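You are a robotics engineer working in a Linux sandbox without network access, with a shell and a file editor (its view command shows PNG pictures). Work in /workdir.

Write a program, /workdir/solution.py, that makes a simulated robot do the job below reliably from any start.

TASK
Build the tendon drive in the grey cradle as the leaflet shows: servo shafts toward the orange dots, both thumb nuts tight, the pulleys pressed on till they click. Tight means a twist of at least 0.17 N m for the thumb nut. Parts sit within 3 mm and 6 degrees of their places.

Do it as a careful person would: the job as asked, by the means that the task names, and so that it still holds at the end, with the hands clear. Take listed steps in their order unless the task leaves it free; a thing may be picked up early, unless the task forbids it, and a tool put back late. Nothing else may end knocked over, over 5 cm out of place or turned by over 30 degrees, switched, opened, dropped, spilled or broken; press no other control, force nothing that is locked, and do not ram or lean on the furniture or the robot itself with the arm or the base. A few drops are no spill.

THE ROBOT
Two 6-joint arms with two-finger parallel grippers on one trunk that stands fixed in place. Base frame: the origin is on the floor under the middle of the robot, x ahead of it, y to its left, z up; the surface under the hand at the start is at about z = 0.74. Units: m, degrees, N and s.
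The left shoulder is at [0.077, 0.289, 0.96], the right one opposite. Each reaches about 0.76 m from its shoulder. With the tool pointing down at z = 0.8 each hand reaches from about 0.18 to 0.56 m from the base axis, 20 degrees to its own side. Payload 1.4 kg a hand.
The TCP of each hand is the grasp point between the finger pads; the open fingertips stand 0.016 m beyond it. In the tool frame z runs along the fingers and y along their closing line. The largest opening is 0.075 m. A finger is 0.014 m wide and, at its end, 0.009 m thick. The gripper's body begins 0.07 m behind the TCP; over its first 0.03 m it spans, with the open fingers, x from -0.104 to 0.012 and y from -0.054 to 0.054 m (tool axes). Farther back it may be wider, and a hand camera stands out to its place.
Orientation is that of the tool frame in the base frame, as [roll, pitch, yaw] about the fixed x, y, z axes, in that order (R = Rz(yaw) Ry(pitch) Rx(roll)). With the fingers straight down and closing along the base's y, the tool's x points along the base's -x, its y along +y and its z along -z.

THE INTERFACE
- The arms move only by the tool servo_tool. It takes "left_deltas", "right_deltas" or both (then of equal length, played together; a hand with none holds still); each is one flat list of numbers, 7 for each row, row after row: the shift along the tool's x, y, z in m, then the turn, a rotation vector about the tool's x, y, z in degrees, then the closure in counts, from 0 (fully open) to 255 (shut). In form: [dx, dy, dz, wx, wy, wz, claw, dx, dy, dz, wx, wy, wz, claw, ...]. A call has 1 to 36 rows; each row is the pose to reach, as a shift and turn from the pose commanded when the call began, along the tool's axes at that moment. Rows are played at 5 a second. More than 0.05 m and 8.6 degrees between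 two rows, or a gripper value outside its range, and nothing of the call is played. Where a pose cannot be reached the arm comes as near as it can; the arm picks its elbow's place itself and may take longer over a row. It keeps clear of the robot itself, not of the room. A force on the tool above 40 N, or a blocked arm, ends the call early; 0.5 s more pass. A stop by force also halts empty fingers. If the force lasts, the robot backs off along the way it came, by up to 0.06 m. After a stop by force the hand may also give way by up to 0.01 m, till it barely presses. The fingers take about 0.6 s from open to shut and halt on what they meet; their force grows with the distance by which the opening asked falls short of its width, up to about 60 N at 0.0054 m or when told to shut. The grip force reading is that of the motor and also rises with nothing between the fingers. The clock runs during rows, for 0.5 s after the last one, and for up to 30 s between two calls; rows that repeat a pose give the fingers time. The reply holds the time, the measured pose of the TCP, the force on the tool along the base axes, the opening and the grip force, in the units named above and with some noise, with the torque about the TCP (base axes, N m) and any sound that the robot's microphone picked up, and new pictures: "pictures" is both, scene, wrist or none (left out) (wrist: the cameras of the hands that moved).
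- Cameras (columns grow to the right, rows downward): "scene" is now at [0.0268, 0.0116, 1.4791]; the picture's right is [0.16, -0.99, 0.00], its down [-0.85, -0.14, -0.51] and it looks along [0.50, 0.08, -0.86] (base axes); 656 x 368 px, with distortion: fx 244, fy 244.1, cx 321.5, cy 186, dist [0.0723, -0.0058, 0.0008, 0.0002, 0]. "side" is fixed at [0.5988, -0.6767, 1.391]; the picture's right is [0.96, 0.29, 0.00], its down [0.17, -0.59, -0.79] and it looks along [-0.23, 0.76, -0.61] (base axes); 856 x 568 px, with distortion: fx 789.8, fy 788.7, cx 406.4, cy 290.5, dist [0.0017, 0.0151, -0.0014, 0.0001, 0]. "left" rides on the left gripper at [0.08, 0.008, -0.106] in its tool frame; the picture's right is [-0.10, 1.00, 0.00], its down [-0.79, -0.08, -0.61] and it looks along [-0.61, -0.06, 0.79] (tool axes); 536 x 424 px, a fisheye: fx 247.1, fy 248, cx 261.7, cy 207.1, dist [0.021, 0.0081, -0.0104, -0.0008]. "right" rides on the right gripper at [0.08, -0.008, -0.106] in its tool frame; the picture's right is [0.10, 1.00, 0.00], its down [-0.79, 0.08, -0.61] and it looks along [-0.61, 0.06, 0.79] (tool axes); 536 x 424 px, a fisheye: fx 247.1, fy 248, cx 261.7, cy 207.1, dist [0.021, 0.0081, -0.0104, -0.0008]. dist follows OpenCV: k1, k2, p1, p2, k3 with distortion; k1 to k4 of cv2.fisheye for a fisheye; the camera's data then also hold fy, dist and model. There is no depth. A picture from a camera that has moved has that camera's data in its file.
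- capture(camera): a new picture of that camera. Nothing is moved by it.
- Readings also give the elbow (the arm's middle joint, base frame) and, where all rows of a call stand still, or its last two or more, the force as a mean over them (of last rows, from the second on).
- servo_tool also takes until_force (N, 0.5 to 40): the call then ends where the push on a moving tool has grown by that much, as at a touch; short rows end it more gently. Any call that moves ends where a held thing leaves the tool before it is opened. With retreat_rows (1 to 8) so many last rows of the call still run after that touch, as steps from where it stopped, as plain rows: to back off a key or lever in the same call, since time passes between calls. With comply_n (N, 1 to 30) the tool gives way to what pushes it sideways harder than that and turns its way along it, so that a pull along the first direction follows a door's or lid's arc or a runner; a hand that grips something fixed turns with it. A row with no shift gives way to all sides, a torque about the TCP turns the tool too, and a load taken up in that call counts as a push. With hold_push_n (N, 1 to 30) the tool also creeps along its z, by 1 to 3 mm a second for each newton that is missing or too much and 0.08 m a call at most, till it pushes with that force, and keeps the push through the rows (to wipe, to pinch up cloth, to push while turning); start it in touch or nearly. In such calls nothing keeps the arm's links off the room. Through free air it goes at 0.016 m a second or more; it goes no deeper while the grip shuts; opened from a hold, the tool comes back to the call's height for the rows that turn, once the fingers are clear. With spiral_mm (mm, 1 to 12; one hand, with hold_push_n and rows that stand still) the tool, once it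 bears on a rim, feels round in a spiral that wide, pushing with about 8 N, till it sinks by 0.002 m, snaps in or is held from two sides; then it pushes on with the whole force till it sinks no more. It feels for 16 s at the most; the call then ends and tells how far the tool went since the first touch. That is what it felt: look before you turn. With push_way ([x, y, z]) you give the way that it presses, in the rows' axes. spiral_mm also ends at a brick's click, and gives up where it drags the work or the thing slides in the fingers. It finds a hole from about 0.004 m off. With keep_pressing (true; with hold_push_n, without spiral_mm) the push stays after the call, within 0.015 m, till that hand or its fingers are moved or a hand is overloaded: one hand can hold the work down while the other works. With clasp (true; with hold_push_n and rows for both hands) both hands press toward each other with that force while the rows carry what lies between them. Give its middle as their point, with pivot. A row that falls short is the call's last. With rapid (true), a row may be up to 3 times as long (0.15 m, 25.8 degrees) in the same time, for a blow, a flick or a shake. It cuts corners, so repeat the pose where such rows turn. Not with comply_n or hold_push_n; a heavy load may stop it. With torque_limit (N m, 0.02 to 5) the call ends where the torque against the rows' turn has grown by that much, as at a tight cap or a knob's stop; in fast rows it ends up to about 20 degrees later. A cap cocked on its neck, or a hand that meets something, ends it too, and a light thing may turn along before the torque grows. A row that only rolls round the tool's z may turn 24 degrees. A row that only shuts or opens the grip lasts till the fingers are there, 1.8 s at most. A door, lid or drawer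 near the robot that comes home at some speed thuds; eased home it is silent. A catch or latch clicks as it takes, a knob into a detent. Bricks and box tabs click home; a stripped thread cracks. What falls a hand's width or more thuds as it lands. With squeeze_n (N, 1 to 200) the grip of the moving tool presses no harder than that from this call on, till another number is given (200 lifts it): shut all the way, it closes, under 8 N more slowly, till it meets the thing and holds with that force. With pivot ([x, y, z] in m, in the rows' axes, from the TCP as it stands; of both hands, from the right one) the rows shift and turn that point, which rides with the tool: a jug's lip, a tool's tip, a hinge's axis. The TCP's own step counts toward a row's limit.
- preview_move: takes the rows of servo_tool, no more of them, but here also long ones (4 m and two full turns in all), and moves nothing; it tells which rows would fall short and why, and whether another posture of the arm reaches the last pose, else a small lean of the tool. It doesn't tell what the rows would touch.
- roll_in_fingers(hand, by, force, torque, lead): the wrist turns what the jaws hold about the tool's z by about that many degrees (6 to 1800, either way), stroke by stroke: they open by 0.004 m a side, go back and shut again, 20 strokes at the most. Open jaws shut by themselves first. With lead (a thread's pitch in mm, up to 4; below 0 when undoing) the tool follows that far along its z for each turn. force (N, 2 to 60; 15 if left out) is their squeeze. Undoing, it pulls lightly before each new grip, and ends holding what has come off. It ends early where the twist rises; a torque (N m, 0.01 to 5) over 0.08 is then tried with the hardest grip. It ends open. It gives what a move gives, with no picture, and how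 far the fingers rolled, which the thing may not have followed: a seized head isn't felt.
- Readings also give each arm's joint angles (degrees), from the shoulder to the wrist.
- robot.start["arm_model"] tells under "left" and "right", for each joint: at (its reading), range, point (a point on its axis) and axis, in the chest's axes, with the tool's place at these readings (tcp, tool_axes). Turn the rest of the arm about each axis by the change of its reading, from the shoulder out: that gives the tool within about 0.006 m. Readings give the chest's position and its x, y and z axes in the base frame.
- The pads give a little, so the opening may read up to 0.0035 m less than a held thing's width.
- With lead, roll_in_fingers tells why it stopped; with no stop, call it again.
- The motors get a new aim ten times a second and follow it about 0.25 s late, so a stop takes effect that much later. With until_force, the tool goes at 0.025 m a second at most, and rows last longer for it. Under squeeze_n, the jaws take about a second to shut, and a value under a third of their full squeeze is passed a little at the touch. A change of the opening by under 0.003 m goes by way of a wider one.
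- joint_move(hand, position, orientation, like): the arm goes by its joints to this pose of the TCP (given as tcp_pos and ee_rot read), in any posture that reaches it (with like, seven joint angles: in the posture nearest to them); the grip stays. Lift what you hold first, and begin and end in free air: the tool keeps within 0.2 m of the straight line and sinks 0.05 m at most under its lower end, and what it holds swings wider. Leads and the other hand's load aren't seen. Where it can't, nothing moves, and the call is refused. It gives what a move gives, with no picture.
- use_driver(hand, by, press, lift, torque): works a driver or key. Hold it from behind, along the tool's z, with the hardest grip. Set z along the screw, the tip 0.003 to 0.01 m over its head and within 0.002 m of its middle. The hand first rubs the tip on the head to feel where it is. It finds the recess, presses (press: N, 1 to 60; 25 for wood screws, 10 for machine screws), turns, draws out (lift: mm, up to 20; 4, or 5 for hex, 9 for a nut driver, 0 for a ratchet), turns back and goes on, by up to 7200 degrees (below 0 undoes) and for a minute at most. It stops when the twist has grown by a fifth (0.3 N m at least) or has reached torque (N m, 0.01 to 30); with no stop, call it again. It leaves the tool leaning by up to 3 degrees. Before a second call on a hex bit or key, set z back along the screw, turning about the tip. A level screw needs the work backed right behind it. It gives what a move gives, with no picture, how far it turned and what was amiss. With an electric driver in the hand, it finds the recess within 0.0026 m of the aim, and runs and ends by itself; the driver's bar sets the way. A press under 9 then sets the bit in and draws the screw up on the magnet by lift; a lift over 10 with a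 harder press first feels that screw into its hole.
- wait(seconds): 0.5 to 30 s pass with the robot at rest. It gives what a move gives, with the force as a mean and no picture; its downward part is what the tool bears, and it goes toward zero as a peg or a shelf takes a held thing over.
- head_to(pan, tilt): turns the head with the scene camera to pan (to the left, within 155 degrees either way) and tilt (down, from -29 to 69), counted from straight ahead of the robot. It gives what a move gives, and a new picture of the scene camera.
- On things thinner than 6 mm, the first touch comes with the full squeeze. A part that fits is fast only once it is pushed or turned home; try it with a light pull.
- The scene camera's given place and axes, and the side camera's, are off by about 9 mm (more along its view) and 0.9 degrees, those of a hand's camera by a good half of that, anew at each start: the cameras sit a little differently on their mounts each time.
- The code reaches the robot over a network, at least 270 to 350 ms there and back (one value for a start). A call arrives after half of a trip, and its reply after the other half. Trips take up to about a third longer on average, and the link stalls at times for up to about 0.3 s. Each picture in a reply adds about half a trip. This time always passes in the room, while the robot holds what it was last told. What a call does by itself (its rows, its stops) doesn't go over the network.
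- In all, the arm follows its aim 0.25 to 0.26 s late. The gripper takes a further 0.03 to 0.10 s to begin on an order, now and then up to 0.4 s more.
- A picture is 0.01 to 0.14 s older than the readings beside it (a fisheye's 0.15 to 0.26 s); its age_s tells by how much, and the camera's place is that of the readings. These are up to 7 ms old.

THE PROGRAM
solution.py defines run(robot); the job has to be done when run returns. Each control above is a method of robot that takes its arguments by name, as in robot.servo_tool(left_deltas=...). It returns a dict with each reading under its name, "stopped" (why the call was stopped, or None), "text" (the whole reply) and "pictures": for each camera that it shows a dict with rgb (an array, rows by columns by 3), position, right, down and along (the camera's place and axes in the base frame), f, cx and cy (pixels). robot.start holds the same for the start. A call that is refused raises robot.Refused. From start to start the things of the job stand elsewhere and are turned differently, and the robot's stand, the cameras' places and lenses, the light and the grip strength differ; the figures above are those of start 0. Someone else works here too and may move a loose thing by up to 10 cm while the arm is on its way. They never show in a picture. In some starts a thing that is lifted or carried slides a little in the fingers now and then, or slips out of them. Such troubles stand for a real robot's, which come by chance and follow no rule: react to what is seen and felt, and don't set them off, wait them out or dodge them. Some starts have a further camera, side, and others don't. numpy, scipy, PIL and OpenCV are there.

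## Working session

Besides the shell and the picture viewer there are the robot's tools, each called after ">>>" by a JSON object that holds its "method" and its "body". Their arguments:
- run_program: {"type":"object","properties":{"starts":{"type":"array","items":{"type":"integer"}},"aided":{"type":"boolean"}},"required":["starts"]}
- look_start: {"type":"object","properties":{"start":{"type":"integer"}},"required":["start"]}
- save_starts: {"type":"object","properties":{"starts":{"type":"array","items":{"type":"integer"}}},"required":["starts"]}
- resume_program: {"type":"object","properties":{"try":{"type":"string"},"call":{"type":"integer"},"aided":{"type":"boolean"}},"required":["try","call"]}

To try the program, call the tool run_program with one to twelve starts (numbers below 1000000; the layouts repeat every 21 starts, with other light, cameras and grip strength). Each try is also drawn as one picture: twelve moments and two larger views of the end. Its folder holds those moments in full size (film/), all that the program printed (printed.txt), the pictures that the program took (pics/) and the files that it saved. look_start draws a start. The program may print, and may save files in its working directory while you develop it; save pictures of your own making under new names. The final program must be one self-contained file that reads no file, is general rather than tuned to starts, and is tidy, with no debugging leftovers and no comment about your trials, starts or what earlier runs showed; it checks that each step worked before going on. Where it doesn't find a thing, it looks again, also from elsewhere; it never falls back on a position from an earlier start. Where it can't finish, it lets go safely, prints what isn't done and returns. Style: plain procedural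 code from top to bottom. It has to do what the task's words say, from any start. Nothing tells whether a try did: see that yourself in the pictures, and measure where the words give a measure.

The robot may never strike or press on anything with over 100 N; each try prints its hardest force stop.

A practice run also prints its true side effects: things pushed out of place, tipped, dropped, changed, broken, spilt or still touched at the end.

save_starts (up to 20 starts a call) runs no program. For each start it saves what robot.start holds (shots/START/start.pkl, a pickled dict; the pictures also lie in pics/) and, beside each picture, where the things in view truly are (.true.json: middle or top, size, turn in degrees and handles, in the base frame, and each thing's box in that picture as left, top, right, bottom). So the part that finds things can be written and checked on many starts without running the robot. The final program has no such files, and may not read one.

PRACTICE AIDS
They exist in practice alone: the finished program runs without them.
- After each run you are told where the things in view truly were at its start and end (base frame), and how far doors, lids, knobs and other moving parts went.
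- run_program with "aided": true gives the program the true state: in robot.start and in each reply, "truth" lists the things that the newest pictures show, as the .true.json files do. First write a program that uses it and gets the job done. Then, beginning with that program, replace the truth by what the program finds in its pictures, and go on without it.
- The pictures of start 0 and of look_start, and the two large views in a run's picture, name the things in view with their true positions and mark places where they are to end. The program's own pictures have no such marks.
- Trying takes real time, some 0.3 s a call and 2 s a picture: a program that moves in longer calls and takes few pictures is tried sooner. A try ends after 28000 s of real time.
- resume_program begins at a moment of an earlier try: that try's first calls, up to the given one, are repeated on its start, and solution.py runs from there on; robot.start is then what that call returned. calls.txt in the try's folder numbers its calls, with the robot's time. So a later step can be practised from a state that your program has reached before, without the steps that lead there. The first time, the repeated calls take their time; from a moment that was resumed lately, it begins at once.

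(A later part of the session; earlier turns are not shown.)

```bash
cd /workdir && cat dev/src/1_geometry.py dev/src/2_shapes.py
```

```text
"""Builds the tendon drive in its cradle: three servos, the clamp plate, two thumb nuts, three pulleys.

The head camera finds the parts. The hand cameras measure them by fitting their shapes to the edges in the
picture, and the same fits of the cradle tell how far the arms' joints lie from their readings.
Lengths are in m and angles in degrees; shapes are given in mm.
"""
import itertools

import cv2
import numpy as np
from scipy.optimize import least_squares
from scipy.ndimage import distance_transform_edt
from scipy.spatial import ConvexHull
from scipy.spatial.transform import Rotation

TABLE = 0.74
UP = np.array([0.0, 0.0, 1.0])
SIDE = {"left": 1.0, "right": -1.0}


# ---------------------------------------------------------------- poses and the arms' geometry

def rot(vector):
    return cv2.Rodrigues(np.asarray(vector, float))[0]


def rotvec(pose):
    return Rotation.from_matrix(pose[..., :3, :3]).as_rotvec()


def frame(position=(0, 0, 0), turn=np.eye(3)):
    pose = np.eye(4)
    pose[:3, :3] = turn
    pose[:3, 3] = position
    return pose


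def inv(pose):
    return np.linalg.inv(pose)


def carry(pose, points):
    return np.asarray(points) @ pose[:3, :3].T + pose[:3, 3]


def yawed(degrees):
    return rot(UP * np.radians(degrees))


def yaw_of(pose):
    return np.degrees(np.arctan2(pose[1, 0], pose[0, 0]))


def raised(pose, height):
    return frame(UP * height) @ pose


def spun(pose, point, degrees):
    """The pose turned about the upright line through a point."""
    return frame(point, yawed(degrees)) @ frame(-np.asarray(point)) @ pose


def apart(one, other):
    """The distance and the angle between two poses."""
    return np.linalg.norm(one[:3, 3] - other[:3, 3]), np.degrees(np.linalg.norm(rotvec(inv(one) @ other)))


def between(one, other, share):
    return frame(one[:3, 3] + share * (other - one)[:3, 3], one[:3, :3] @ rot(share * rotvec(inv(one) @ other)))


def tool_turn(heading, tilt, roll=0.0):
    """Fingers down, the camera behind them as seen along heading, the tips leaning ahead by tilt."""
    return yawed(heading) @ rot([np.radians(roll), 0, 0]) @ rot([0, -np.radians(tilt), 0]) @ np.diag([-1.0, 1.0, -1.0])


def shoulder_of(hand):
    return np.array([0.06, 0.3 * SIDE[hand], 0.96])


UPPER_ARM, FOREARM, ELBOW_STRAIGHT = 0.264, 0.25224, 13.76
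LOW = np.array([-100.0, -85.0, ELBOW_STRAIGHT + 7, -85.0, 12.0, -115.0])
HIGH = np.array([100.0, 115.0, 165.0, 85.5, 168.0, 115.0])


def joints_for(hand, pose):
    """The six joint angles for a tool pose, or for a stack of them; out of reach, the elbow comes out straight."""
    side, x, z = SIDE[hand], pose[..., :3, 0], pose[..., :3, 2]
    wrist = pose[..., :3, 3] - 0.044 * x - 0.1663 * z - shoulder_of(hand)
    swing = np.arctan2(wrist[..., 1], wrist[..., 0])
    out = np.stack([np.cos(swing), np.sin(swing), 0 * swing], -1)
    across = np.cross(UP, out)
    ahead = np.cross(z, across)
    ahead /= np.linalg.norm(ahead, axis=-1, keepdims=True) + 1e-12
    bend = wrist - 0.074 * np.cross(across, ahead)
    far, high = (bend * out).sum(-1) - 0.02, bend[..., 2]
    elbow = np.arccos(np.clip((far ** 2 + high ** 2 - UPPER_ARM ** 2 - FOREARM ** 2) / (2 * UPPER_ARM * FOREARM), -1, 1))
    shoulder = np.arctan2(far, high) - np.arctan2(FOREARM * np.sin(elbow), UPPER_ARM + FOREARM * np.cos(elbow))
    elbow = elbow + np.radians(ELBOW_STRAIGHT)
    pitch = np.arctan2(-ahead[..., 2], (ahead * out).sum(-1)) - shoulder - elbow + np.pi
    lean = np.pi / 2 + side * np.arcsin(np.clip((z * across).sum(-1), -1, 1))
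    roll = side * np.arctan2((np.cross(ahead, x) * z).sum(-1), -(ahead * x).sum(-1))
    return np.degrees(np.stack([-side * swing, shoulder, elbow, pitch, lean, roll], -1))


def pose_at(hand, joints):
    side = SIDE[hand]
    swing, shoulder, elbow, pitch, lean, roll = np.radians(joints)
    out = np.array([np.cos(swing), -side * np.sin(swing), 0.0])
    across = np.array([-out[1], out[0], 0.0])
    fore, level = shoulder + elbow - np.radians(ELBOW_STRAIGHT), shoulder + elbow + pitch - np.pi
    bend = 0.02 * out + UPPER_ARM * (np.sin(shoulder) * out + np.cos(shoulder) * UP) + FOREARM * (np.sin(fore) * out + np.cos(fore) * UP)
    ahead, down = np.cos(level) * out - np.sin(level) * UP, -np.sin(level) * out - np.cos(level) * UP
    z = np.sin(lean) * down - side * np.cos(lean) * across
    x = side * np.sin(roll) * np.cross(z, ahead) - np.cos(roll) * ahead
    return frame(shoulder_of(hand) + bend + 0.074 * down + 0.044 * x + 0.1663 * z, np.column_stack([x, np.cross(z, x), z]))


# ---------------------------------------------------------------- the things' shapes

WOOD, GREY, ORANGE, WHITE, BLACK, BRASS, STEEL = range(7)
TINTS = np.array([[[165, 120, 70], [165, 120, 70]], [[50, 53, 53], [113, 118, 116]], [[95, 35, 8], [205, 105, 42]],
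                  [[120, 115, 100], [220, 220, 212]], [[28, 26, 23], [42, 42, 41]], [[110, 65, 12], [200, 175, 75]],
                  [[130, 130, 128], [190, 190, 188]]], float)  # for each paint: upright faces, level faces


def box(x, y, z, paint=BLACK, holes=(), corner=0.0):
    """A box between the given bounds; edges are left out within `corner` of its upright edges."""
    return {"lo": np.array([min(x), min(y), z[0]]) / 1e3, "hi": np.array([max(x), max(y), z[1]]) / 1e3,
            "round": False, "paint": paint, "holes": holes, "corner": corner / 1e3}


def rod(x, y, radius, z, paint=BLACK, holes=()):
    return dict(box((x - radius, x + radius), (y - radius, y + radius), z, paint, holes), round=True)


POCKETS = ((1, -38), (-1, 0), (1, 38))  # for each pocket: the end that has the dots, and its place along the cradle
STUDS = (-85, 85)
SHAPES = {
    "cradle": [box((-45.7, 45.7), (-99.6, 99.6), (1.1, 6.1), GREY),
               box((-30.9, 30.9), (-59.7, 59.7), (6.1, 23.8), GREY, [box((-20.8, 20.8), (y - 10.7, y + 10.7), (6, 40)) for _, y in POCKETS], 3),
               *[box((-20.8, 20.8), (y - 10.7, y + 10.7), (6, 6.5)) for _, y in POCKETS],
               *[box((-11.7, 11.7), (99.6 * end, 121.8 * end), (0.8, 4.2), GREY) for end in (-1, 1)],
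               *[rod(0, y, 7.7, (6.1, 42), GREY) for y in STUDS], *[rod(0, y, 2.2, (42, 59.3), STEEL) for y in STUDS],
               *[rod(38.4 * end, y, 5.6, (6.1, 6.4), ORANGE) for end, y in POCKETS],
               *[rod(26.3 * end, y, 3.05, (23.8, 24.1), ORANGE) for end, y in POCKETS]],
    "servo": [box((-19.5, 19.5), (-9.7, 9.7), (1.2, 37.2)), box((-27, 27), (-9.1, 9.1), (27.8, 29.7)),
              rod(10, 0, 5.8, (37.2, 43)), rod(10, 0, 2.4, (43, 49.4), BRASS)],
    "plate": [box((-23.4, 23.4), (-98.3, 98.3), (0.5, 5), WHITE,
                  [rod(10 * end, y, 7, (-1, 9)) for end, y in POCKETS] + [rod(0, y, 2.95, (-1, 9)) for y in STUDS], 7)],
    "rest": [box((-29.7, 29.7), (57.6 * end, 66.5 * end), (1.1, 14.2)) for end in (-1, 1)],
    "nut": [rod(0, 0, 12.3, (0.8, 13.2), BRASS, [rod(0, 0, 2.9, (-1, 20))])],
    "pulley": [rod(0, 0, 14.05, (1.4, 14.05), ORANGE)],
}
ROUND = ("nut", "pulley")
REST_HEIGHT = 0.0145
PLACES = {  # where the parts belong, in the cradle's frame and in the leaflet's order
    "servo": [frame([0, y / 1e3, 0.006], yawed(90 - 90 * end)) for end, y in POCKETS],
    "plate": [frame([0, 0, 0.0428])],
    "nut": [frame([0, y / 1e3, 0.0475]) for y in STUDS],
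    "pulley": [frame([0.01 * end, y / 1e3, 0.049]) for end, y in POCKETS]}


def thing_at(kind, pose):
    return {"kind": kind, "pose": pose}


def span(shape, eye, rays):
    """Where the rays enter and leave a shape, and the axes of the faces that they cross there."""
    a, b = (shape["lo"] - eye) / rays, (shape["hi"] - eye) / rays
    near, far = np.minimum(a, b), np.maximum(a, b)
    if shape["round"]:
        off = eye[:2] - (shape["lo"][:2] + shape["hi"][:2]) / 2
        flat, toward = (rays[:, :2] ** 2).sum(1), rays[:, :2] @ off
        square = toward ** 2 - flat * (off @ off - (shape["hi"][0] - shape["lo"][0]) ** 2 / 4)
        root = np.sqrt(np.maximum(square, 0))
        near[:, :2] = ((-toward - root) / flat)[:, None]
        far[:, :2] = np.where(square > 0, (root - toward) / flat, -1.0)[:, None]
    return near.max(1), far.min(1), near.argmax(1), far.argmin(1)


BOUNDS = {kind: {"lo": np.min([shape["lo"] for shape in shapes], 0), "hi": np.max([shape["hi"] for shape in shapes], 0), "round": False}
          for kind, shapes in SHAPES.items()}


def cast(things, eye, rays):
    """The depth and the tint's number of what each ray meets first; the table lies behind all."""
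    depth, tint = np.full(len(rays), 9.0), np.full(len(rays), 2 * WOOD)
    for thing in things:
        pose = thing["pose"]
        origin, ways = (eye - pose[:3, 3]) @ pose[:3, :3], rays @ pose[:3, :3] + 1e-12
        enter, leave, _, _ = span(BOUNDS[thing["kind"]], origin, ways)
        some = np.flatnonzero((enter < leave) & (leave > 0))
        for shape in SHAPES[thing["kind"]] if len(some) else ():
            enter, leave, axis, _ = span(shape, origin, ways[some])
            for hole in shape["holes"]:
                begin, end, _, wall = span(hole, origin, ways[some])
                through = (begin <= enter) & (enter < end)
                enter, axis = np.where(through, end, enter), np.where(through, wall, axis)
            hit = (enter < leave) & (enter > 0) & (enter < depth[some])
            depth[some[hit]], tint[some[hit]] = enter[hit], 2 * shape["paint"] + (axis[hit] == np.abs(pose[2, :3]).argmax())
    return depth, tint


def outline(shapes, eye, step):
    """Points on the shapes' edges and on their outlines as seen from eye, with the edges' directions."""
    points, ways, lines = [], [], []
    for solid in shapes:
        for shape in (solid, *solid["holes"]):
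            lo, hi = shape["lo"], shape["hi"]
            levels = max(lo[2], solid["lo"][2]), min(hi[2], solid["hi"][2])
            if shape["round"]:
                middle, radius = (lo + hi) / 2, (hi[0] - lo[0]) / 2
                angles = np.linspace(0, 2 * np.pi, max(10, int(2 * np.pi * radius / step)), endpoint=False)
                for z in levels if levels[1] - levels[0] > 0.0006 else levels[1:]:
                    points.append(np.column_stack([middle[0] + radius * np.cos(angles), middle[1] + radius * np.sin(angles), 0 * angles + z]))
                    ways.append(np.column_stack([-np.sin(angles), np.cos(angles), 0 * angles]))
                off = eye[:2] - middle[:2]
                spread = np.arccos(min(1.0, radius / (np.linalg.norm(off) + 1e-9)))
                posts = [middle[:2] + radius * np.array([np.cos(a), np.sin(a)]) for a in np.arctan2(off[1], off[0]) + np.array([-spread, spread])]
            else:
                posts = [(lo[0], lo[1]), (hi[0], lo[1]), (hi[0], hi[1]), (lo[0], hi[1])]
                lines += [((*posts[k - 1], z), (*posts[k], z), shape["corner"] + 0.0005) for z in levels for k in range(4)]
            if shape is solid and shape["corner"] < 0.001:
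                lines += [((*post, levels[0]), (*post, levels[1]), 0.0003) for post in posts]
    for begin, end, margin in lines:
        way = np.subtract(end, begin)
        length = np.linalg.norm(way)
        count = int((length - 2 * margin) / step)
        if count > 0:
            points.append(begin + (margin + (np.arange(count)[:, None] + 0.5) / count * (length - 2 * margin)) * way / length)
            ways.append(np.tile(way / length, (count, 1)))
    return np.vstack(points), np.vstack(ways)
```

```bash
cd /workdir && cat dev/src/3_vision.py
```

```text
# ---------------------------------------------------------------- pictures

FINGER_OUTLINE = np.array([[8.7, 20.8, -49.8], [8.2, 15.2, -35], [8.2, 9, -20.1], [7.5, 6.6, -12.2], [7.8, 4, 1.7], [7.6, 2, 13.7], [6, 1, 16],
                           [5.2, -0.1, 15.4], [-3.7, -0.2, 14.9], [-15.3, -0.5, 0.7], [-31.6, 0.4, -18.7], [-48.4, 1.6, -36.5]]) / 1e3


def contrast_table():
    """For each pair of tints, the mix of red, green and blue that rises by one from the first to the second and heeds shade little."""
    tints = TINTS.reshape(-1, 3)
    table = np.zeros((len(tints), len(tints), 3))
    for (a, one), (b, other) in itertools.product(enumerate(tints), repeat=2):
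        if np.linalg.norm(other - one) > 50:
            mix = np.linalg.solve(300 * np.eye(3) + 0.06 * (np.outer(one, one) + np.outer(other, other)), other - one)
            table[a, b] = mix / (mix @ (other - one))
    return table


CONTRAST = contrast_table()


def view_of(picture):
    """A picture with its colours balanced on the wood of the table, each pixel's paint, the lens and the camera's pose."""
    rgb = picture["rgb"].astype(np.float32)
    red, green, blue = rgb.transpose(2, 0, 1)
    wood = (red > 1.15 * green) & (red < 1.75 * green) & (green > 1.2 * blue) & (red > 70)
    if wood.sum() > 500:
        rgb *= TINTS[WOOD, 1] / np.median(rgb[wood], 0)
    red, green, blue = cv2.GaussianBlur(rgb, (0, 0), 0.7).transpose(2, 0, 1)
    total = red + green + blue + 15
    warm, ruddy = (red - blue) / total, (red + blue - 2 * green) / total
    paint = np.select([(warm > 0.3) & (ruddy > np.interp(total, (230, 370), (0.09, 0.0))),
                       (warm > 0.07) & (ruddy < -0.08) | (warm > 0.34) & (total > 100) & (total < 300),
                       total < 190, (warm < 0.13) & (total > 500), warm < 0.13], [ORANGE, BRASS, BLACK, WHITE, GREY], WOOD)
    clear = np.zeros(paint.shape, np.uint8)
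    clear[4:-4, 4:-4] = 1
    if picture["model"] == "fisheye":
        rows, columns = np.indices(paint.shape)
        clear[np.hypot(columns - picture["cx"], rows - picture["cy"]) > 1.04 * picture["f"]] = 0
    axes = Rotation.from_matrix(np.column_stack([picture["right"], picture["down"], picture["along"]])).as_matrix()
    return {"rgb": rgb, "paint": paint.astype(np.uint8), "clear": clear, "pose": frame(picture["position"], axes),
            "lens": {key: picture[key] for key in ("f", "fy", "cx", "cy", "dist", "model")}}


def project(view, points):
    """The pixels of points."""
    lens, k = view["lens"], view["lens"]["dist"]
    x, y, z = np.moveaxis((points - view["pose"][:3, 3]) @ view["pose"][:3, :3], -1, 0)
    if lens["model"] == "fisheye":
        off = np.hypot(x, y) + 1e-12
        angle = np.arctan2(off, z)
        square = np.minimum(angle * angle, 1.7)
        scale = angle * (1 + square * (k[0] + square * (k[1] + square * (k[2] + square * k[3])))) / off
        u, v = x * scale, y * scale
    else:
        x, y = x / np.maximum(z, 0.01), y / np.maximum(z, 0.01)
        square = np.minimum(x * x + y * y, 4.0)
        scale = 1 + square * (k[0] + square * (k[1] + square * k[4]))
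        u = x * scale + 2 * k[2] * x * y + k[3] * (square + 2 * x * x)
        v = y * scale + k[2] * (square + 2 * y * y) + 2 * k[3] * x * y
    return np.stack([lens["f"] * u + lens["cx"], lens["fy"] * v + lens["cy"]], -1)


def pixels_at(image, spots):
    """What an image holds at the nearest pixels; zero outside it."""
    column, row = np.moveaxis(np.rint(spots).astype(int), -1, 0)
    inside = (row >= 0) & (row < image.shape[0]) & (column >= 0) & (column < image.shape[1])
    return image[row * inside, column * inside] * inside


def hide_fingers(view, mount, gap):
    """Marks the pixels that the camera's own gripper covers."""
    one = np.vstack([[[9, 28, -62], [9, 27, -52]], FINGER_OUTLINE * 1e3]) / 1e3 + [0, gap / 2, 0]
    rim = project(dict(view, pose=mount), np.vstack([one, one[::-1] * [1, -1, 1]]))
    rows = view["clear"].shape[0]
    cover = cv2.fillPoly(np.zeros_like(view["clear"]), [np.rint(np.vstack([rim, [rim[-1, 0], rows], [rim[0, 0], rows]])).astype(np.int32)], 1)
    view["clear"] = view["clear"] * (1 - cv2.dilate(cover, np.ones((7, 7), np.uint8)))


# ---------------------------------------------------------------- fitting shapes to a picture

def edges_of(view, thing, others, pixels=3.0):
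    """The edges of a thing that the camera should see: their points on the thing, normals in the picture, colour mixes and weights."""
    eye, pose, f = view["pose"][:3, 3], thing["pose"], view["lens"]["f"]
    own_eye = carry(inv(pose), eye)
    own, ways = outline(SHAPES[thing["kind"]], own_eye, pixels * np.linalg.norm(own_eye) / f)
    keep = pixels_at(view["clear"], project(view, carry(pose, own))) > 0
    own, points, ways = own[keep], carry(pose, own[keep]), ways[keep] @ pose[:3, :3].T
    spot, reach = project(view, points), np.linalg.norm(points - eye, axis=1)
    rays = (points - eye) / reach[:, None]
    aside = np.cross(rays, ways)
    slant = np.linalg.norm(aside, axis=1)
    aside /= slant[:, None] + 1e-9
    along = project(view, points + 1e-4 * ways) - spot
    normal = along[:, ::-1] * [1, -1] / (np.linalg.norm(along, axis=1)[:, None] + 1e-12)
    normal *= np.sign(((project(view, points + 1e-4 * aside) - spot) * normal).sum(1))[:, None]
    fan = np.concatenate([rays + aside * k / f for k in (0, -0.4, 0.4, -2.5, 2.5)])
    depth, tint = (found.reshape(5, -1) for found in cast([thing] + [other for other in others if other is not thing], eye, fan))
    mix = CONTRAST[tint[1], tint[2]]
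    weight = np.where((tint[1] == tint[3]) & (tint[2] == tint[4]), 1.0, 0.3) * np.where(tint[1] // 2 == tint[2] // 2, 0.6, 1.0)
    keep = (depth[0] > reach - 0.0006) & (slant > 0.25) & (depth[1:3].min(0) < reach + 0.004) & mix.any(1)
    return own[keep], normal[keep], mix[keep], weight[keep]


def find_edges(view, spot, normal, mix, radius):
    """How far along its normal each edge really lies, in pixels, and how clear it is there, from 0 to 1."""
    steps = np.arange(-radius - 1.5, radius + 1.6, 0.5)
    profile = 0
    for slide in (-1.0, 0.0, 1.0):
        at = (spot + slide * normal[:, ::-1] * [1, -1])[:, None] + steps[:, None] * normal[:, None]
        profile = profile + cv2.remap(view["rgb"], at.astype(np.float32), None, cv2.INTER_LINEAR, borderMode=cv2.BORDER_REPLICATE) / 3
    level = np.einsum("nkc,nc->nk", profile, mix)
    rise = (level[:, 4:] + level[:, 3:-1] - level[:, 1:-3] - level[:, :-4]) / 2
    left, middle, right, steps = rise[:, :-2], rise[:, 1:-1], rise[:, 2:], steps[3:-3]
    peaks = np.where((middle >= left) & (middle > right) & (middle > 0), middle, 0)
    best = np.arange(len(spot)), (np.minimum(peaks, 0.5) * np.exp(-0.8 * (steps / radius) ** 2)).argmax(1)
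    between_steps = np.clip((right[best] - left[best]) / (2 * middle[best] - left[best] - right[best] + 1e-9), -1, 1)
    return steps[best[1]] + 0.25 * between_steps, np.clip(peaks[best] / 0.22, 0, 1) ** 2


def slopes(view, points, normal, about):
    """How each edge moves along its normal in the picture as its point is shifted along and turned round the axes of a frame."""
    spot = project(view, points)
    pull = np.column_stack([((project(view, points + 1e-5 * axis) - spot) * normal).sum(1) / 1e-5 for axis in about[:3, :3].T])
    return np.hstack([pull, np.cross(carry(inv(about), points), pull)])


def fit(views, thing, others, about, spread, radii=(5, 3, 2, 2)):
    """Moves a thing till its edges lie on those in the pictures. It is expected to stay within `spread` (three shifts
    in mm, three turns) along the axes of the frame `about`. Gives the thing as found, with the share of edges met."""
    stiffness = np.diag(1 / np.concatenate([np.array(spread[:3]) / 1e3, np.radians(spread[3:])]) ** 2)
    step, found, others = np.zeros(6), dict(thing, share=0.0), [other for other in others if other is not thing]
    for radius in radii:
        rows = []
        for view in views:
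            own, normal, mix, weight = edges_of(view, found, others)
            points = carry(found["pose"], own)
            if len(points) >= 6:
                rows.append((*find_edges(view, project(view, points), normal, mix, radius), weight, slopes(view, points, normal, about)))
        if not rows:
            return dict(thing, share=0.0)
        (off, clarity, weight, slope), change = map(np.concatenate, zip(*rows)), np.zeros(6)
        for _ in range(5):
            trust = 2 * weight * clarity / (1 + (4 * (off - slope @ change) / radius) ** 2)
            change = np.linalg.solve(slope.T @ (slope * trust[:, None]) + stiffness, slope.T @ (trust * off) - stiffness @ step)
        step = step + change
        found = dict(thing, pose=about @ frame(step[:3], rot(step[3:])) @ inv(about) @ thing["pose"],
                     share=(weight * clarity * (np.abs(off - slope @ change) < 1.0)).sum() / weight.sum())
    return found


def search(view, thing, others, reach, yaws, blur):
    """Slides and turns a thing about the table; gives the pose where its edges answer the picture best."""
    if blur not in view:
        view[blur] = np.gradient(cv2.GaussianBlur(view["rgb"], (0, 0), blur), axis=(1, 0))
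    step = blur * np.linalg.norm(thing["pose"][:3, 3] - view["pose"][:3, 3]) / view["lens"]["f"]
    steps = np.arange(-int(reach / step), int(reach / step) + 1) * step
    shifts = np.array([(x, y, 0) for x in steps for y in steps if np.hypot(x, y) <= reach])
    others, best = [other for other in others if other is not thing], (-9.0, thing["pose"])
    for yaw in yaws:
        pose = spun(thing["pose"], thing["pose"][:3, 3], yaw)
        own, normal, mix, weight = edges_of(view, dict(thing, pose=pose), others, 2 * blur)
        if len(own) > 3:
            at = project(view, carry(pose, own)[:, None] + shifts).astype(np.float32)
            rise = sum(np.einsum("nkc,nc->nk", cv2.remap(slope, at, None, cv2.INTER_LINEAR), mix * normal[:, [k]]) for k, slope in enumerate(view[blur]))
            score = weight @ np.clip(2.5 * blur * rise, -0.1, 0.6) / weight.sum()
            if score.max() > best[0]:
                best = score.max(), frame(shifts[score.argmax()]) @ pose
    return best[1]


def find_mount(mount, views):
    """Where a hand's camera sits on its tool, from the outline of the fingers in its pictures."""
    counts = np.maximum(2, np.linalg.norm(np.diff(FINGER_OUTLINE, axis=0), axis=1) // 0.0015).astype(int)
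    ways = np.repeat(np.diff(FINGER_OUTLINE, axis=0), counts, 0)
    outer = np.repeat(FINGER_OUTLINE[:-1], counts, 0) + ways * np.concatenate([(np.arange(n) + 0.5) / n for n in counts])[:, None]
    stiffness, step = np.diag(1 / np.array([0.003, 0.003, 0.005, 0.005, 0.005, 0.005]) ** 2), np.zeros(6)
    for radius in (25, 20, 12, 8, 5, 4, 3, 2, 2):
        matrix, pull = stiffness.copy(), -stiffness @ step
        for view, side in itertools.product(views, (-1, 1)):
            view = dict(view, pose=mount @ frame(step[:3], rot(step[3:])))
            points = (outer + [0, view["gap"] / 2, 0]) * [1, side, 1]
            spot = project(view, points)
            along = project(view, points + 1e-3 * ways * [1, side, 1]) - spot
            normal = along[:, ::-1] * [-side, side] / np.linalg.norm(along, axis=1)[:, None]
            off, clarity = find_edges(view, spot, normal, np.tile(CONTRAST[2 * BLACK, 2 * WOOD], (len(spot), 1)), radius)
            slope, trust = -slopes(view, points, normal, view["pose"]), 0.3 * clarity / (1 + (3 * off / radius) ** 2)
            matrix += slope.T @ (slope * trust[:, None])
            pull += slope.T @ (trust * off)
        step = step + np.linalg.solve(matrix, pull)
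    return mount @ frame(step[:3], rot(step[3:]))


# ---------------------------------------------------------------- finding things

STEP = 0.004
GRID = np.stack(np.meshgrid(np.arange(0.16, 0.92, STEP), np.arange(-0.6, 0.64, STEP), [TABLE], indexing="ij"), -1)[:, :, 0]
LOOKS = {  # paints, half the footprint along x and y, the height at which it is taken, the height of the foot, headings to try
    "cradle": ((GREY, BLACK), (0.045, 0.1), 0.012, 0.0, 12), "plate": ((WHITE,), (0.023, 0.098), 0.019, REST_HEIGHT, 18),
    "servo": ((BLACK, GREY), (0.022, 0.014), 0.022, 0.0, 6), "nut": ((BRASS, WHITE), (0.012, 0.012), 0.009, 0.0, 1),
    "pulley": ((ORANGE,), (0.013, 0.013), 0.009, 0.0, 1)}
ON_TABLE = (25, 25, 0.05, 0.01, 0.01, 15)
ON_TABLE_NEARBY = (15, 15, 1.5, 0.3, 0.3, 10)


def covered(view, things, points):
    """Whether one of the things lies in the line of sight to each point."""
    rays = points.reshape(-1, 3) - view["pose"][:3, 3]
    return (cast(things, view["pose"][:3, 3], rays)[0] < 9).reshape(points.shape[:-1])


def likely_places(view, kind, known, count, bare):
    """Poses on the table where a patch of the kind's paint and size lies on bare wood."""
    paints, half, height, foot, headings = LOOKS[kind]
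    points = GRID + UP * height
    spots = project(view, points)
    clear = (pixels_at(view["clear"], spots) > 0) & ~covered(view, known, points)
    paint = pixels_at(view["paint"], spots)
    own, foreign = (np.isin(paint, paints) & clear).astype(np.float32), ((paint != WOOD) & clear).astype(np.float32)
    radius = int((np.hypot(*half) + 0.04) / STEP)
    window = np.moveaxis(np.mgrid[-radius:radius + 1, -radius:radius + 1], 0, -1) * STEP
    yaws, answers = np.arange(headings) * 180 / headings, []
    for yaw in yaws:
        beyond = (np.abs(window @ yawed(yaw)[:2, :2]) - half).max(-1)
        inside, around = (beyond < 0).astype(np.float32), ((beyond > 0.01) & (beyond < 0.03)).astype(np.float32)
        seen = cv2.filter2D(clear.astype(np.float32), -1, around) + 0.1 * around.sum()
        answers.append(cv2.filter2D(own, -1, inside / inside.sum()) - 1.2 * cv2.filter2D(foreign, -1, around) / seen)
    answer, poses = np.max(answers, 0) * bare, []
    while len(poses) < count and answer.max() > 0.15:
        cell = np.unravel_index(answer.argmax(), answer.shape)
        poses.append(frame(GRID[cell] + UP * foot, yawed(yaws[np.argmax([each[cell] for each in answers])])))
        answer[np.linalg.norm(GRID - GRID[cell], axis=-1) < 1.3 * max(half)] = 0
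    return poses


def faces_forward(view, thing):
    """Tells a thing from its half turn by the shaft, the holes or the dots; above zero if it lies as given."""
    marks, mix = {"servo": ([[10, 0, z] for z in (46, 48, 49.4)], (0.5, 0.5, -1)),
                  "plate": ([[10 * end, y, 4.5] for end, y in POCKETS], (0, 0, -1)),
                  "cradle": ([[38.4 * end, y, 6] for end, y in POCKETS] + [[26.3 * end, y, 24] for end, y in POCKETS], (1, 0, -1))}[thing["kind"]]
    spots = project(view, carry(thing["pose"], np.array([marks, np.multiply(marks, [-1, -1, 1])]) / 1e3))
    level = cv2.remap(view["rgb"], spots.astype(np.float32), None, cv2.INTER_LINEAR) @ mix
    return ((level[0] - level[1]) * pixels_at(view["clear"], spots).min(0)).mean()


def locate(view, thing, others, reach, turn, spread=ON_TABLE):
    """Looks for a thing within reach and turn of its pose. Gives it as found, with the share of its edges that were met."""
    size = np.linalg.norm(BOUNDS[thing["kind"]]["hi"][:2])
    pixel = np.linalg.norm(thing["pose"][:3, 3] - view["pose"][:3, 3]) / view["lens"]["f"]
    blur = 1.0 if pixel > 0.002 else 2.0 if size < 0.05 else 3.0
    steps = 0 if thing["kind"] in ROUND else int(np.ceil(turn / min(12, np.degrees(3 * blur * pixel / size))))
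    others = [other for other in others if other is not thing]
    found = dict(thing, pose=search(view, thing, others, reach, np.linspace(-turn, turn, 2 * steps + 1) * (steps > 0), blur))
    return fit([view], found, others, found["pose"], spread, (4 * blur, 3 * blur, 2 * blur, 3, 2, 2))


def recognize(view, thing, others, reach, spread):
    """Like locate, for a thing of which it isn't known which end is which."""
    found = locate(view, thing, others, reach, 90 if thing["kind"] == "servo" else 10, spread)
    if thing["kind"] not in ROUND and faces_forward(view, found) < 0:
        found["pose"] = found["pose"] @ frame(turn=yawed(180))
    return locate(view, found, [other for other in others if other is not thing], 0.0, 0, spread)


def find(view, kind, known, count, bare=1.0, spread=ON_TABLE):
    """The things of a kind that a picture shows on the bare table besides the known ones, the clearest first."""
    found = [recognize(view, thing_at(kind, pose), known, 0.016, spread) for pose in likely_places(view, kind, known, count + 2, bare)]
    kept = []
    for thing in sorted(found, key=lambda thing: -thing["share"]):
        if all(apart(thing["pose"], other["pose"])[0] > 0.018 for other in kept):
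            kept.append(thing)
    return kept[:count]
```

```bash
cd /workdir && cat dev/src/4_planning.py dev/src/5_arms.py
```

```text
# ---------------------------------------------------------------- choosing grasps

def gripper_points():
    """Points on the gripper in mm: x, y, z, and how far each moves with the opening."""
    points = []
    for z in range(16, -45, -4):
        front, thick = np.interp(-z, (-16, -1, 19, 36, 45), (-6, -16, -32, -49, -62)), np.interp(-z, (-16, 12, 35, 50), (8, 9, 16, 22))
        points += itertools.product(np.linspace(front, 7.5, int(-front / 7) + 3), (0, thick), [z])
    points += itertools.product(np.linspace(-100, 8, 8), (0, 12, 25), [-45])
    fingers = [(x, y * side, z, side / 2) for x, y, z in points for side in (-1, 1)]
    body = itertools.product(np.linspace(-104, 12, 6), np.linspace(-54, 54, 6), [-70], [0])
    camera = [(x, y, z, 0) for x, z in ((70, -113), (80, -106), (90, -98), (98, -108), (105, -118)) for y in range(-21, 22, 7)]
    return np.array([*fingers, *body, *camera], float)


GRIPPER = gripper_points()
MARGINS, CRAMPED = (2, 4, 7, 12, 20), (np.inf, 9, 5, 2.5, 1, 0)  # room beside the gripper in mm; the cost by how many of these it has
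HOVER, LOOSE = 0.055, 0.007
SPINS = np.array([frame(turn=yawed(angle)) for angle in range(0, 360, 10)])


def gripper_at(poses, gap):
    """The gripper's points for a tool pose, or for a stack of them."""
    points = GRIPPER[:, :3] / 1e3 + np.outer(GRIPPER[:, 3], [0, gap, 0])
    return points @ np.swapaxes(poses[..., :3, :3], -1, -2) + poses[..., None, :3, 3]


def grasp_at(heading, tilt, place, lowest):
    """The tool's pose on a thing, with the pads at a place and their lowest corner at a height."""
    turn = tool_turn(heading, tilt)
    return frame([*(place - 0.008 * turn[:2, 2]), lowest - 0.016 * turn[2, 2] + 0.007 * abs(turn[2, 0])], turn)


def grasps_for(kind):
    """For each way to hold a part: the tool's pose on it, the width there, the opening to come with, the cost,
    and whether the part can be fitted so or only be brought nearer."""
    if kind == "servo":
        rows = [(grasp_at(heading, tilt, (0, 0), 0.0215), 0.0196, 0.034, tilt / 12, tilt <= 35) for heading in (0, 180) for tilt in range(0, 56, 5)]
        rows += [(grasp_at(heading, tilt, (0, 0), 0.0215), 0.054, 0.068, 3 + tilt / 12, False) for heading in (90, 270) for tilt in range(0, 56, 5)]
        rows += [(grasp_at(90 - 90 * end + skew, 55, (-0.012 * end, 0), 0.0215), 0.0196, 0.04, 9, False) for end in (-1, 1) for skew in (-14, 0, 14)]
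    elif kind == "plate":
        rows = [(grasp_at(heading, tilt, (0, along / 1e3), lowest), 0.0468, 0.062, abs(tilt) / 15 + abs(along) / 10 + (lowest > 0), True)
                for heading in (-90, 90) for tilt in range(-20, 41, 10) for along in range(-40, 41, 10) for lowest in (-0.004, 0.0001)]
        for one, other in itertools.permutations(np.array(POCKETS) * [0.01, 0.001], 2):  # the fingers' corners in two of the holes
            pitch, heading = np.linalg.norm(other - one), np.degrees(np.arctan2(*(other - one) * [-1, 1]))
            rows += [(grasp_at(heading, tilt, (one + other) / 2, 0.001), pitch - 0.014, pitch - 0.009, 6 + abs(tilt - 45) / 5, False) for tilt in (35, 40, 45)]
    else:
        width, lowest = 2 * BOUNDS[kind]["hi"][0], 0.003 if kind == "nut" else 0.002
        rows = [(grasp_at(0, tilt, (0, 0), lowest), width, width + 0.014, tilt / 8, tilt <= 30) for tilt in range(0, 51, 5)]
        rows += [(grasp_at(0, tilt, (-0.001, 0), (tilt - 49) / 1e3), width, width + 0.014, tilt - 44, False) for tilt in (52, 54, 56)]
    return dict(zip(("pose", "width", "gap", "cost", "fits"), map(np.array, zip(*rows))))


GRASPS = {kind: grasps_for(kind) for kind in ("servo", "plate", "nut", "pulley")}


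def cells_of(points):
    return ((points[..., :2] - GRID[0, 0, :2] + STEP / 2) * 1e3)[..., ::-1]


def reliefs_of(ground, things):
    """Maps of the height of all that stands on the table, a pixel to a mm, each widened by one of the margins."""
    heights = cv2.resize(ground, None, fx=STEP * 1e3, fy=STEP * 1e3, interpolation=cv2.INTER_NEAREST)
    solids = [carry(thing["pose"], outline([shape], np.ones(3), 0.002)[0]) for thing in things for shape in SHAPES[thing["kind"]]]
    for points in sorted(solids, key=lambda points: points[:, 2].max()):
        cv2.fillConvexPoly(heights, cv2.convexHull(np.rint(cells_of(points)).astype(np.int32)), points[:, 2].max() - TABLE + 0.002)
    reliefs = []
    for growth in np.diff((0, *MARGINS)):
        heights = cv2.dilate(heights, cv2.getStructuringElement(cv2.MORPH_ELLIPSE, (2 * growth + 1, 2 * growth + 1)))
        reliefs.append(heights)
    return reliefs


def room_in_joints(arm, poses):
    """By how many degrees the joint nearest to its limit stays within it."""
    joints = joints_for(arm["hand"], poses)
    return np.minimum(joints - np.maximum(LOW, LOW + arm["offsets"]), HIGH + arm["offsets"] - joints).min(-1)


def costs_at(arm, poses, gaps, reliefs, hover=HOVER):
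    """How ill the tool comes down to each of a stack of poses; infinite where it can't."""
    room = np.minimum(room_in_joints(arm, poses), room_in_joints(arm, raised(poses, hover)))
    costs = np.where(room > 0, 3 / (1 + np.abs(room) / 4), np.inf)
    gaps = np.broadcast_to(gaps, costs.shape)
    for gap in np.unique(gaps):
        some = (room > 0) & (gaps == gap)
        points = gripper_at(poses[some], gap)
        cells = cells_of(points)
        costs[some] += np.take(CRAMPED, sum((points[..., 2] - TABLE > pixels_at(relief, cells)).all(-1) for relief in reliefs))
    return costs


def grasp_costs(arm, kind, pose, gaps, reliefs, hover=HOVER):
    """The costs of all grasps of a part at a pose, by grasp and by spin; only round parts have more than one spin."""
    spins = SPINS if kind in ROUND else SPINS[:1]
    return costs_at(arm, pose @ spins @ GRASPS[kind]["pose"][:, None], gaps[:, None], reliefs, hover)


def longest_stroke(costs):
    """The spin at which the longest clockwise run of possible spins begins, and its length in degrees."""
    runs = [np.argmax(np.isinf(np.roll(costs[::-1], first + 1))) for first in range(len(costs))]
    return int(np.argmax(runs)), 10 * (max(runs) - 1)


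def fitting_costs(arm, kind, pose, reliefs):
    """Like grasp_costs, for putting a part in its place in the cradle; a nut needs room for long strokes."""
    costs = grasp_costs(arm, kind, pose, GRASPS[kind]["width"] + LOOSE, reliefs, 0.04) + np.where(GRASPS[kind]["fits"], 0, np.inf)[:, None]
    for row in costs if kind == "nut" else ():
        first, length = longest_stroke(np.where(row < 8, row, np.inf))
        row[:] = np.inf
        row[first] = 400 / length if length >= 40 else np.inf
    return costs


def best_move(arm, thing, picking, goal, placing):
    """The cheapest grasp to take a thing to a goal with, given the costs at both ends."""
    grasps = GRASPS[thing["kind"]]
    totals = picking.min(1) + placing.min(1) + grasps["cost"]
    best = totals.argmin()
    return {"arm": arm, "thing": thing, "cost": totals[best], "width": grasps["width"][best], "gap": grasps["gap"][best], "grasp": grasps["pose"][best],
            "spin": SPINS[picking[best].argmin()], "goal": goal @ SPINS[placing[best].argmin()], "place": None}


def free_spots(job, kind, reliefs):
    """Poses for a part on the bare table, clear of all else; the nearer to the cradle and the robot, the earlier."""
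    spots = GRID[::8, ::8].reshape(-1, 3)
    spots = spots[np.argsort(np.linalg.norm(spots - job["built"][0]["pose"][:3, 3] + [0.1, 0, 0], axis=1))][:400]
    poses = np.array([frame(spot) for spot in spots])[:, None] @ SPINS[::36 if kind in ROUND else 3]
    footprint = np.stack(np.meshgrid(*np.linspace(BOUNDS[kind]["lo"], BOUNDS[kind]["hi"], 12).T[:2], 0), -1).reshape(-1, 3)
    return poses[~pixels_at(reliefs[-1], cells_of(footprint @ np.swapaxes(poses[..., :3, :3], -1, -2) + poses[..., None, :3, 3])).any(-1)]


def plan_move(job, kind, places, things):
    """The best next move: one of the things, all of a kind, to one of the places, or to a spot from which it can get there."""
    arms, cradle = job["arms"], job["built"][0]["pose"]
    reliefs = reliefs_of(job["ground"], job["built"] + job["loose"])
    ends = [(arm, number, cradle @ place, fitting_costs(arm, kind, cradle @ place, reliefs)) for arm in arms for number, place in places.items()]

    def direct_move(thing, picking):
        return min((dict(best_move(arm, thing, picking[arm["hand"]], goal, placing), place=number)
                    for arm, number, goal, placing in ends), key=lambda move: move["cost"])

    def picking_at(pose, reliefs):
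        return {arm["hand"]: grasp_costs(arm, kind, pose, GRASPS[kind]["gap"], reliefs) for arm in arms}

    starts = [(thing, picking_at(thing["pose"], reliefs_of(job["ground"], job["built"] + [other for other in job["loose"] if other is not thing])))
              for thing in things]
    best = min((direct_move(thing, picking) for thing, picking in starts), key=lambda move: move["cost"])
    spots = free_spots(job, kind, reliefs)[:600] if best["cost"] > 13 else []
    for pose in spots[::11 if len(spots) > 400 else 5 if len(spots) > 200 else 1]:
        there = picking_at(pose, reliefs)
        onward = direct_move(thing_at(kind, pose), there)["cost"] + 6
        for (thing, picking), arm in itertools.product(starts, arms):
            move = best_move(arm, thing, picking[arm["hand"]], pose, there[arm["hand"]])
            best = min(best, dict(move, cost=move["cost"] / 2 + onward), key=lambda move: move["cost"])
    return best


# ---------------------------------------------------------------- moving an arm

FRICTION = np.array([0.12, 0.38, 0.25, 0.28, 0.13, 0.19])  # by how much each joint trails its command
TRAVEL_HEIGHT = TABLE + 0.08


class Setback(Exception):
    """A step has not worked."""


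def read_pose(reply, hand):
    return frame(reply[hand + "_tcp_pos"], Rotation.from_euler("xyz", reply[hand + "_ee_rot"], degrees=True).as_matrix())


def new_arm(robot, hand):
    read = read_pose(robot.start, hand)
    mount = inv(read) @ view_of(robot.start["pictures"][hand])["pose"]
    return {"robot": robot, "hand": hand, "reply": robot.start, "command": read, "opening": 0.075, "offsets": np.zeros(6),
            "trim": np.eye(4), "mount": mount, "load": None, "parked": False}


def as_true(arm, read):
    return arm["trim"] @ pose_at(arm["hand"], joints_for(arm["hand"], read) + arm["offsets"])


def as_read(arm, true):
    return pose_at(arm["hand"], joints_for(arm["hand"], inv(arm["trim"]) @ true) - arm["offsets"])


def tool_of(arm):
    return as_true(arm, read_pose(arm["reply"], arm["hand"]))


def aim_of(arm):
    return as_true(arm, arm["command"])


def gap_of(arm):
    return arm["reply"][arm["hand"] + "_finger_gap"]


def load_of(arm):
    """The held part where it is now."""
    return thing_at(arm["load"]["kind"], tool_of(arm) @ arm["load"]["pose"])


def play(arm, poses, **options):
    """Commands the true poses, one to a row."""
    hand, arm["parked"] = arm["hand"], False
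    for first in range(0, len(poses), 20):
        goals = [as_read(arm, pose) for pose in poses[first:first + 20]]
        steps = [inv(arm["command"]) @ goal for goal in goals]
        rows = [float(value) for step in steps for value in (*step[:3, 3], *np.degrees(rotvec(step)), round(255 - 3400 * arm["opening"]))]
        arm["reply"], arm["command"] = arm["robot"].servo_tool(**{hand + "_deltas": rows}, **options), goals[-1]
        if arm["reply"]["stopped"] or "out of reach" in arm["reply"]["text"]:
            arm["command"] = read_pose(arm["reply"], hand)
            raise Setback(f"the {hand} arm was stopped: {arm['reply']['stopped'] or 'out of reach'}")


def path(poses, step=0.035):
    """Rows that lead through the poses from the first on, none longer than step."""
    rows = []
    for begin, end in zip(poses, poses[1:]):
        distance, angle = apart(begin, end)
        count = int(max(distance / step, angle / 7)) + 1
        rows += [between(begin, end, (k + 1) / count) for k in range(count)]
    return rows


def go(arm, goal, step=0.035):
    play(arm, path([aim_of(arm), goal], step) + [goal])


def open_to(arm, opening):
    arm["opening"] = float(np.clip(opening, 0, 0.075))
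    play(arm, [aim_of(arm)] * 2)


def steer(arm, goal, step=0.02):
    """Goes straight to a pose, commanding each joint as far beyond it as it will trail."""
    now, wanted, aim = (joints_for(arm["hand"], pose) for pose in (tool_of(arm), goal, aim_of(arm)))
    way = np.sign(wanted - now) * (np.abs(wanted - now) > 0.04)
    go(arm, pose_at(arm["hand"], wanted + np.where(way, way * np.clip(way * (aim - now), FRICTION, 5 * FRICTION), aim - now)), step)


def settle(arm, goal, tolerance=0.001):
    """Steers to a pose in free air till the readings agree with it."""
    for _ in range(4):
        steer(arm, goal)
        distance, angle = apart(tool_of(arm), goal)
        if distance < tolerance and angle < 0.6:
            break
    note("    settled", _ + 1, mm(tool_of(arm)[:3, 3] - goal[:3, 3]), round(angle, 2))  # dev


def lowest_at(arm, pose):
    """The height of the lowest point of the gripper and of what it holds."""
    points = gripper_at(pose, 0.075)
    if arm["load"]:
        bounds = BOUNDS[arm["load"]["kind"]]
        points = np.vstack([points, carry(pose @ arm["load"]["pose"], list(itertools.product(*zip(bounds["lo"], bounds["hi"]))))])
    return points[:, 2].min()


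def travel(arm, goal):
    """Goes to a pose by the joints, with the shoulder raised as far as it takes to pass over all things."""
    begin, end = joints_for(arm["hand"], aim_of(arm)), joints_for(arm["hand"], goal)
    distance, angle = apart(aim_of(arm), goal)
    poses = []
    for joints in np.linspace(begin, end, int(max(distance / 0.03, np.abs(end - begin).max() / 6)) + 2) if distance > 0.02 or angle > 12 else ():
        while lowest_at(arm, pose_at(arm["hand"], joints)) < TRAVEL_HEIGHT:
            joints = joints - [0, 0.3, 0, 0, 0, 0]
        poses.append(pose_at(arm["hand"], joints))
    play(arm, path([aim_of(arm), *poses, goal], 0.045) + [goal])


def park(arm):
    """Takes the arm out of the head camera's way."""
    if not arm["parked"]:
        pose = frame([0.25, 0.29 * SIDE[arm["hand"]], 1.12], tool_turn(0, 25))
        arm["trim"] = np.eye(4)
        travel(arm, as_true(arm, pose))
        turn = Rotation.from_matrix(pose[:3, :3]).as_euler("xyz", degrees=True)
        arm["reply"] = arm["robot"].joint_move(hand=arm["hand"], position=pose[:3, 3].tolist(), orientation=turn.tolist(),
                                               like=list(arm["reply"][arm["hand"] + "_joint angles"]))
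        arm["command"], arm["parked"] = pose, True


def look(arm):
    """A picture from the hand's camera, placed where that truly is."""
    play(arm, [aim_of(arm)], pictures="wrist")
    view = dict(view_of(arm["reply"]["pictures"][arm["hand"]]), pose=tool_of(arm) @ arm["mount"], gap=gap_of(arm))
    hide_fingers(view, arm["mount"], view["gap"])
    return view


def viewpoints(arm, point, distance):
    """Tool poses from which the camera sees a point, from the rightmost heading to the leftmost, each as steep as can be."""
    bearing, poses = np.degrees(np.arctan2(*(point - shoulder_of(arm["hand"]))[1::-1])), []
    for heading in bearing + np.arange(-60, 61, 10):
        choices = [frame(point - distance * turn[:, 2], turn) for turn in (tool_turn(heading, tilt) for tilt in range(5, 56, 5))]
        choices = [raised(pose, max(0, TRAVEL_HEIGHT + 0.01 - lowest_at(arm, pose))) for pose in choices]
        poses += [pose for pose in choices if room_in_joints(arm, pose) > 5][:1]
    return poses
```

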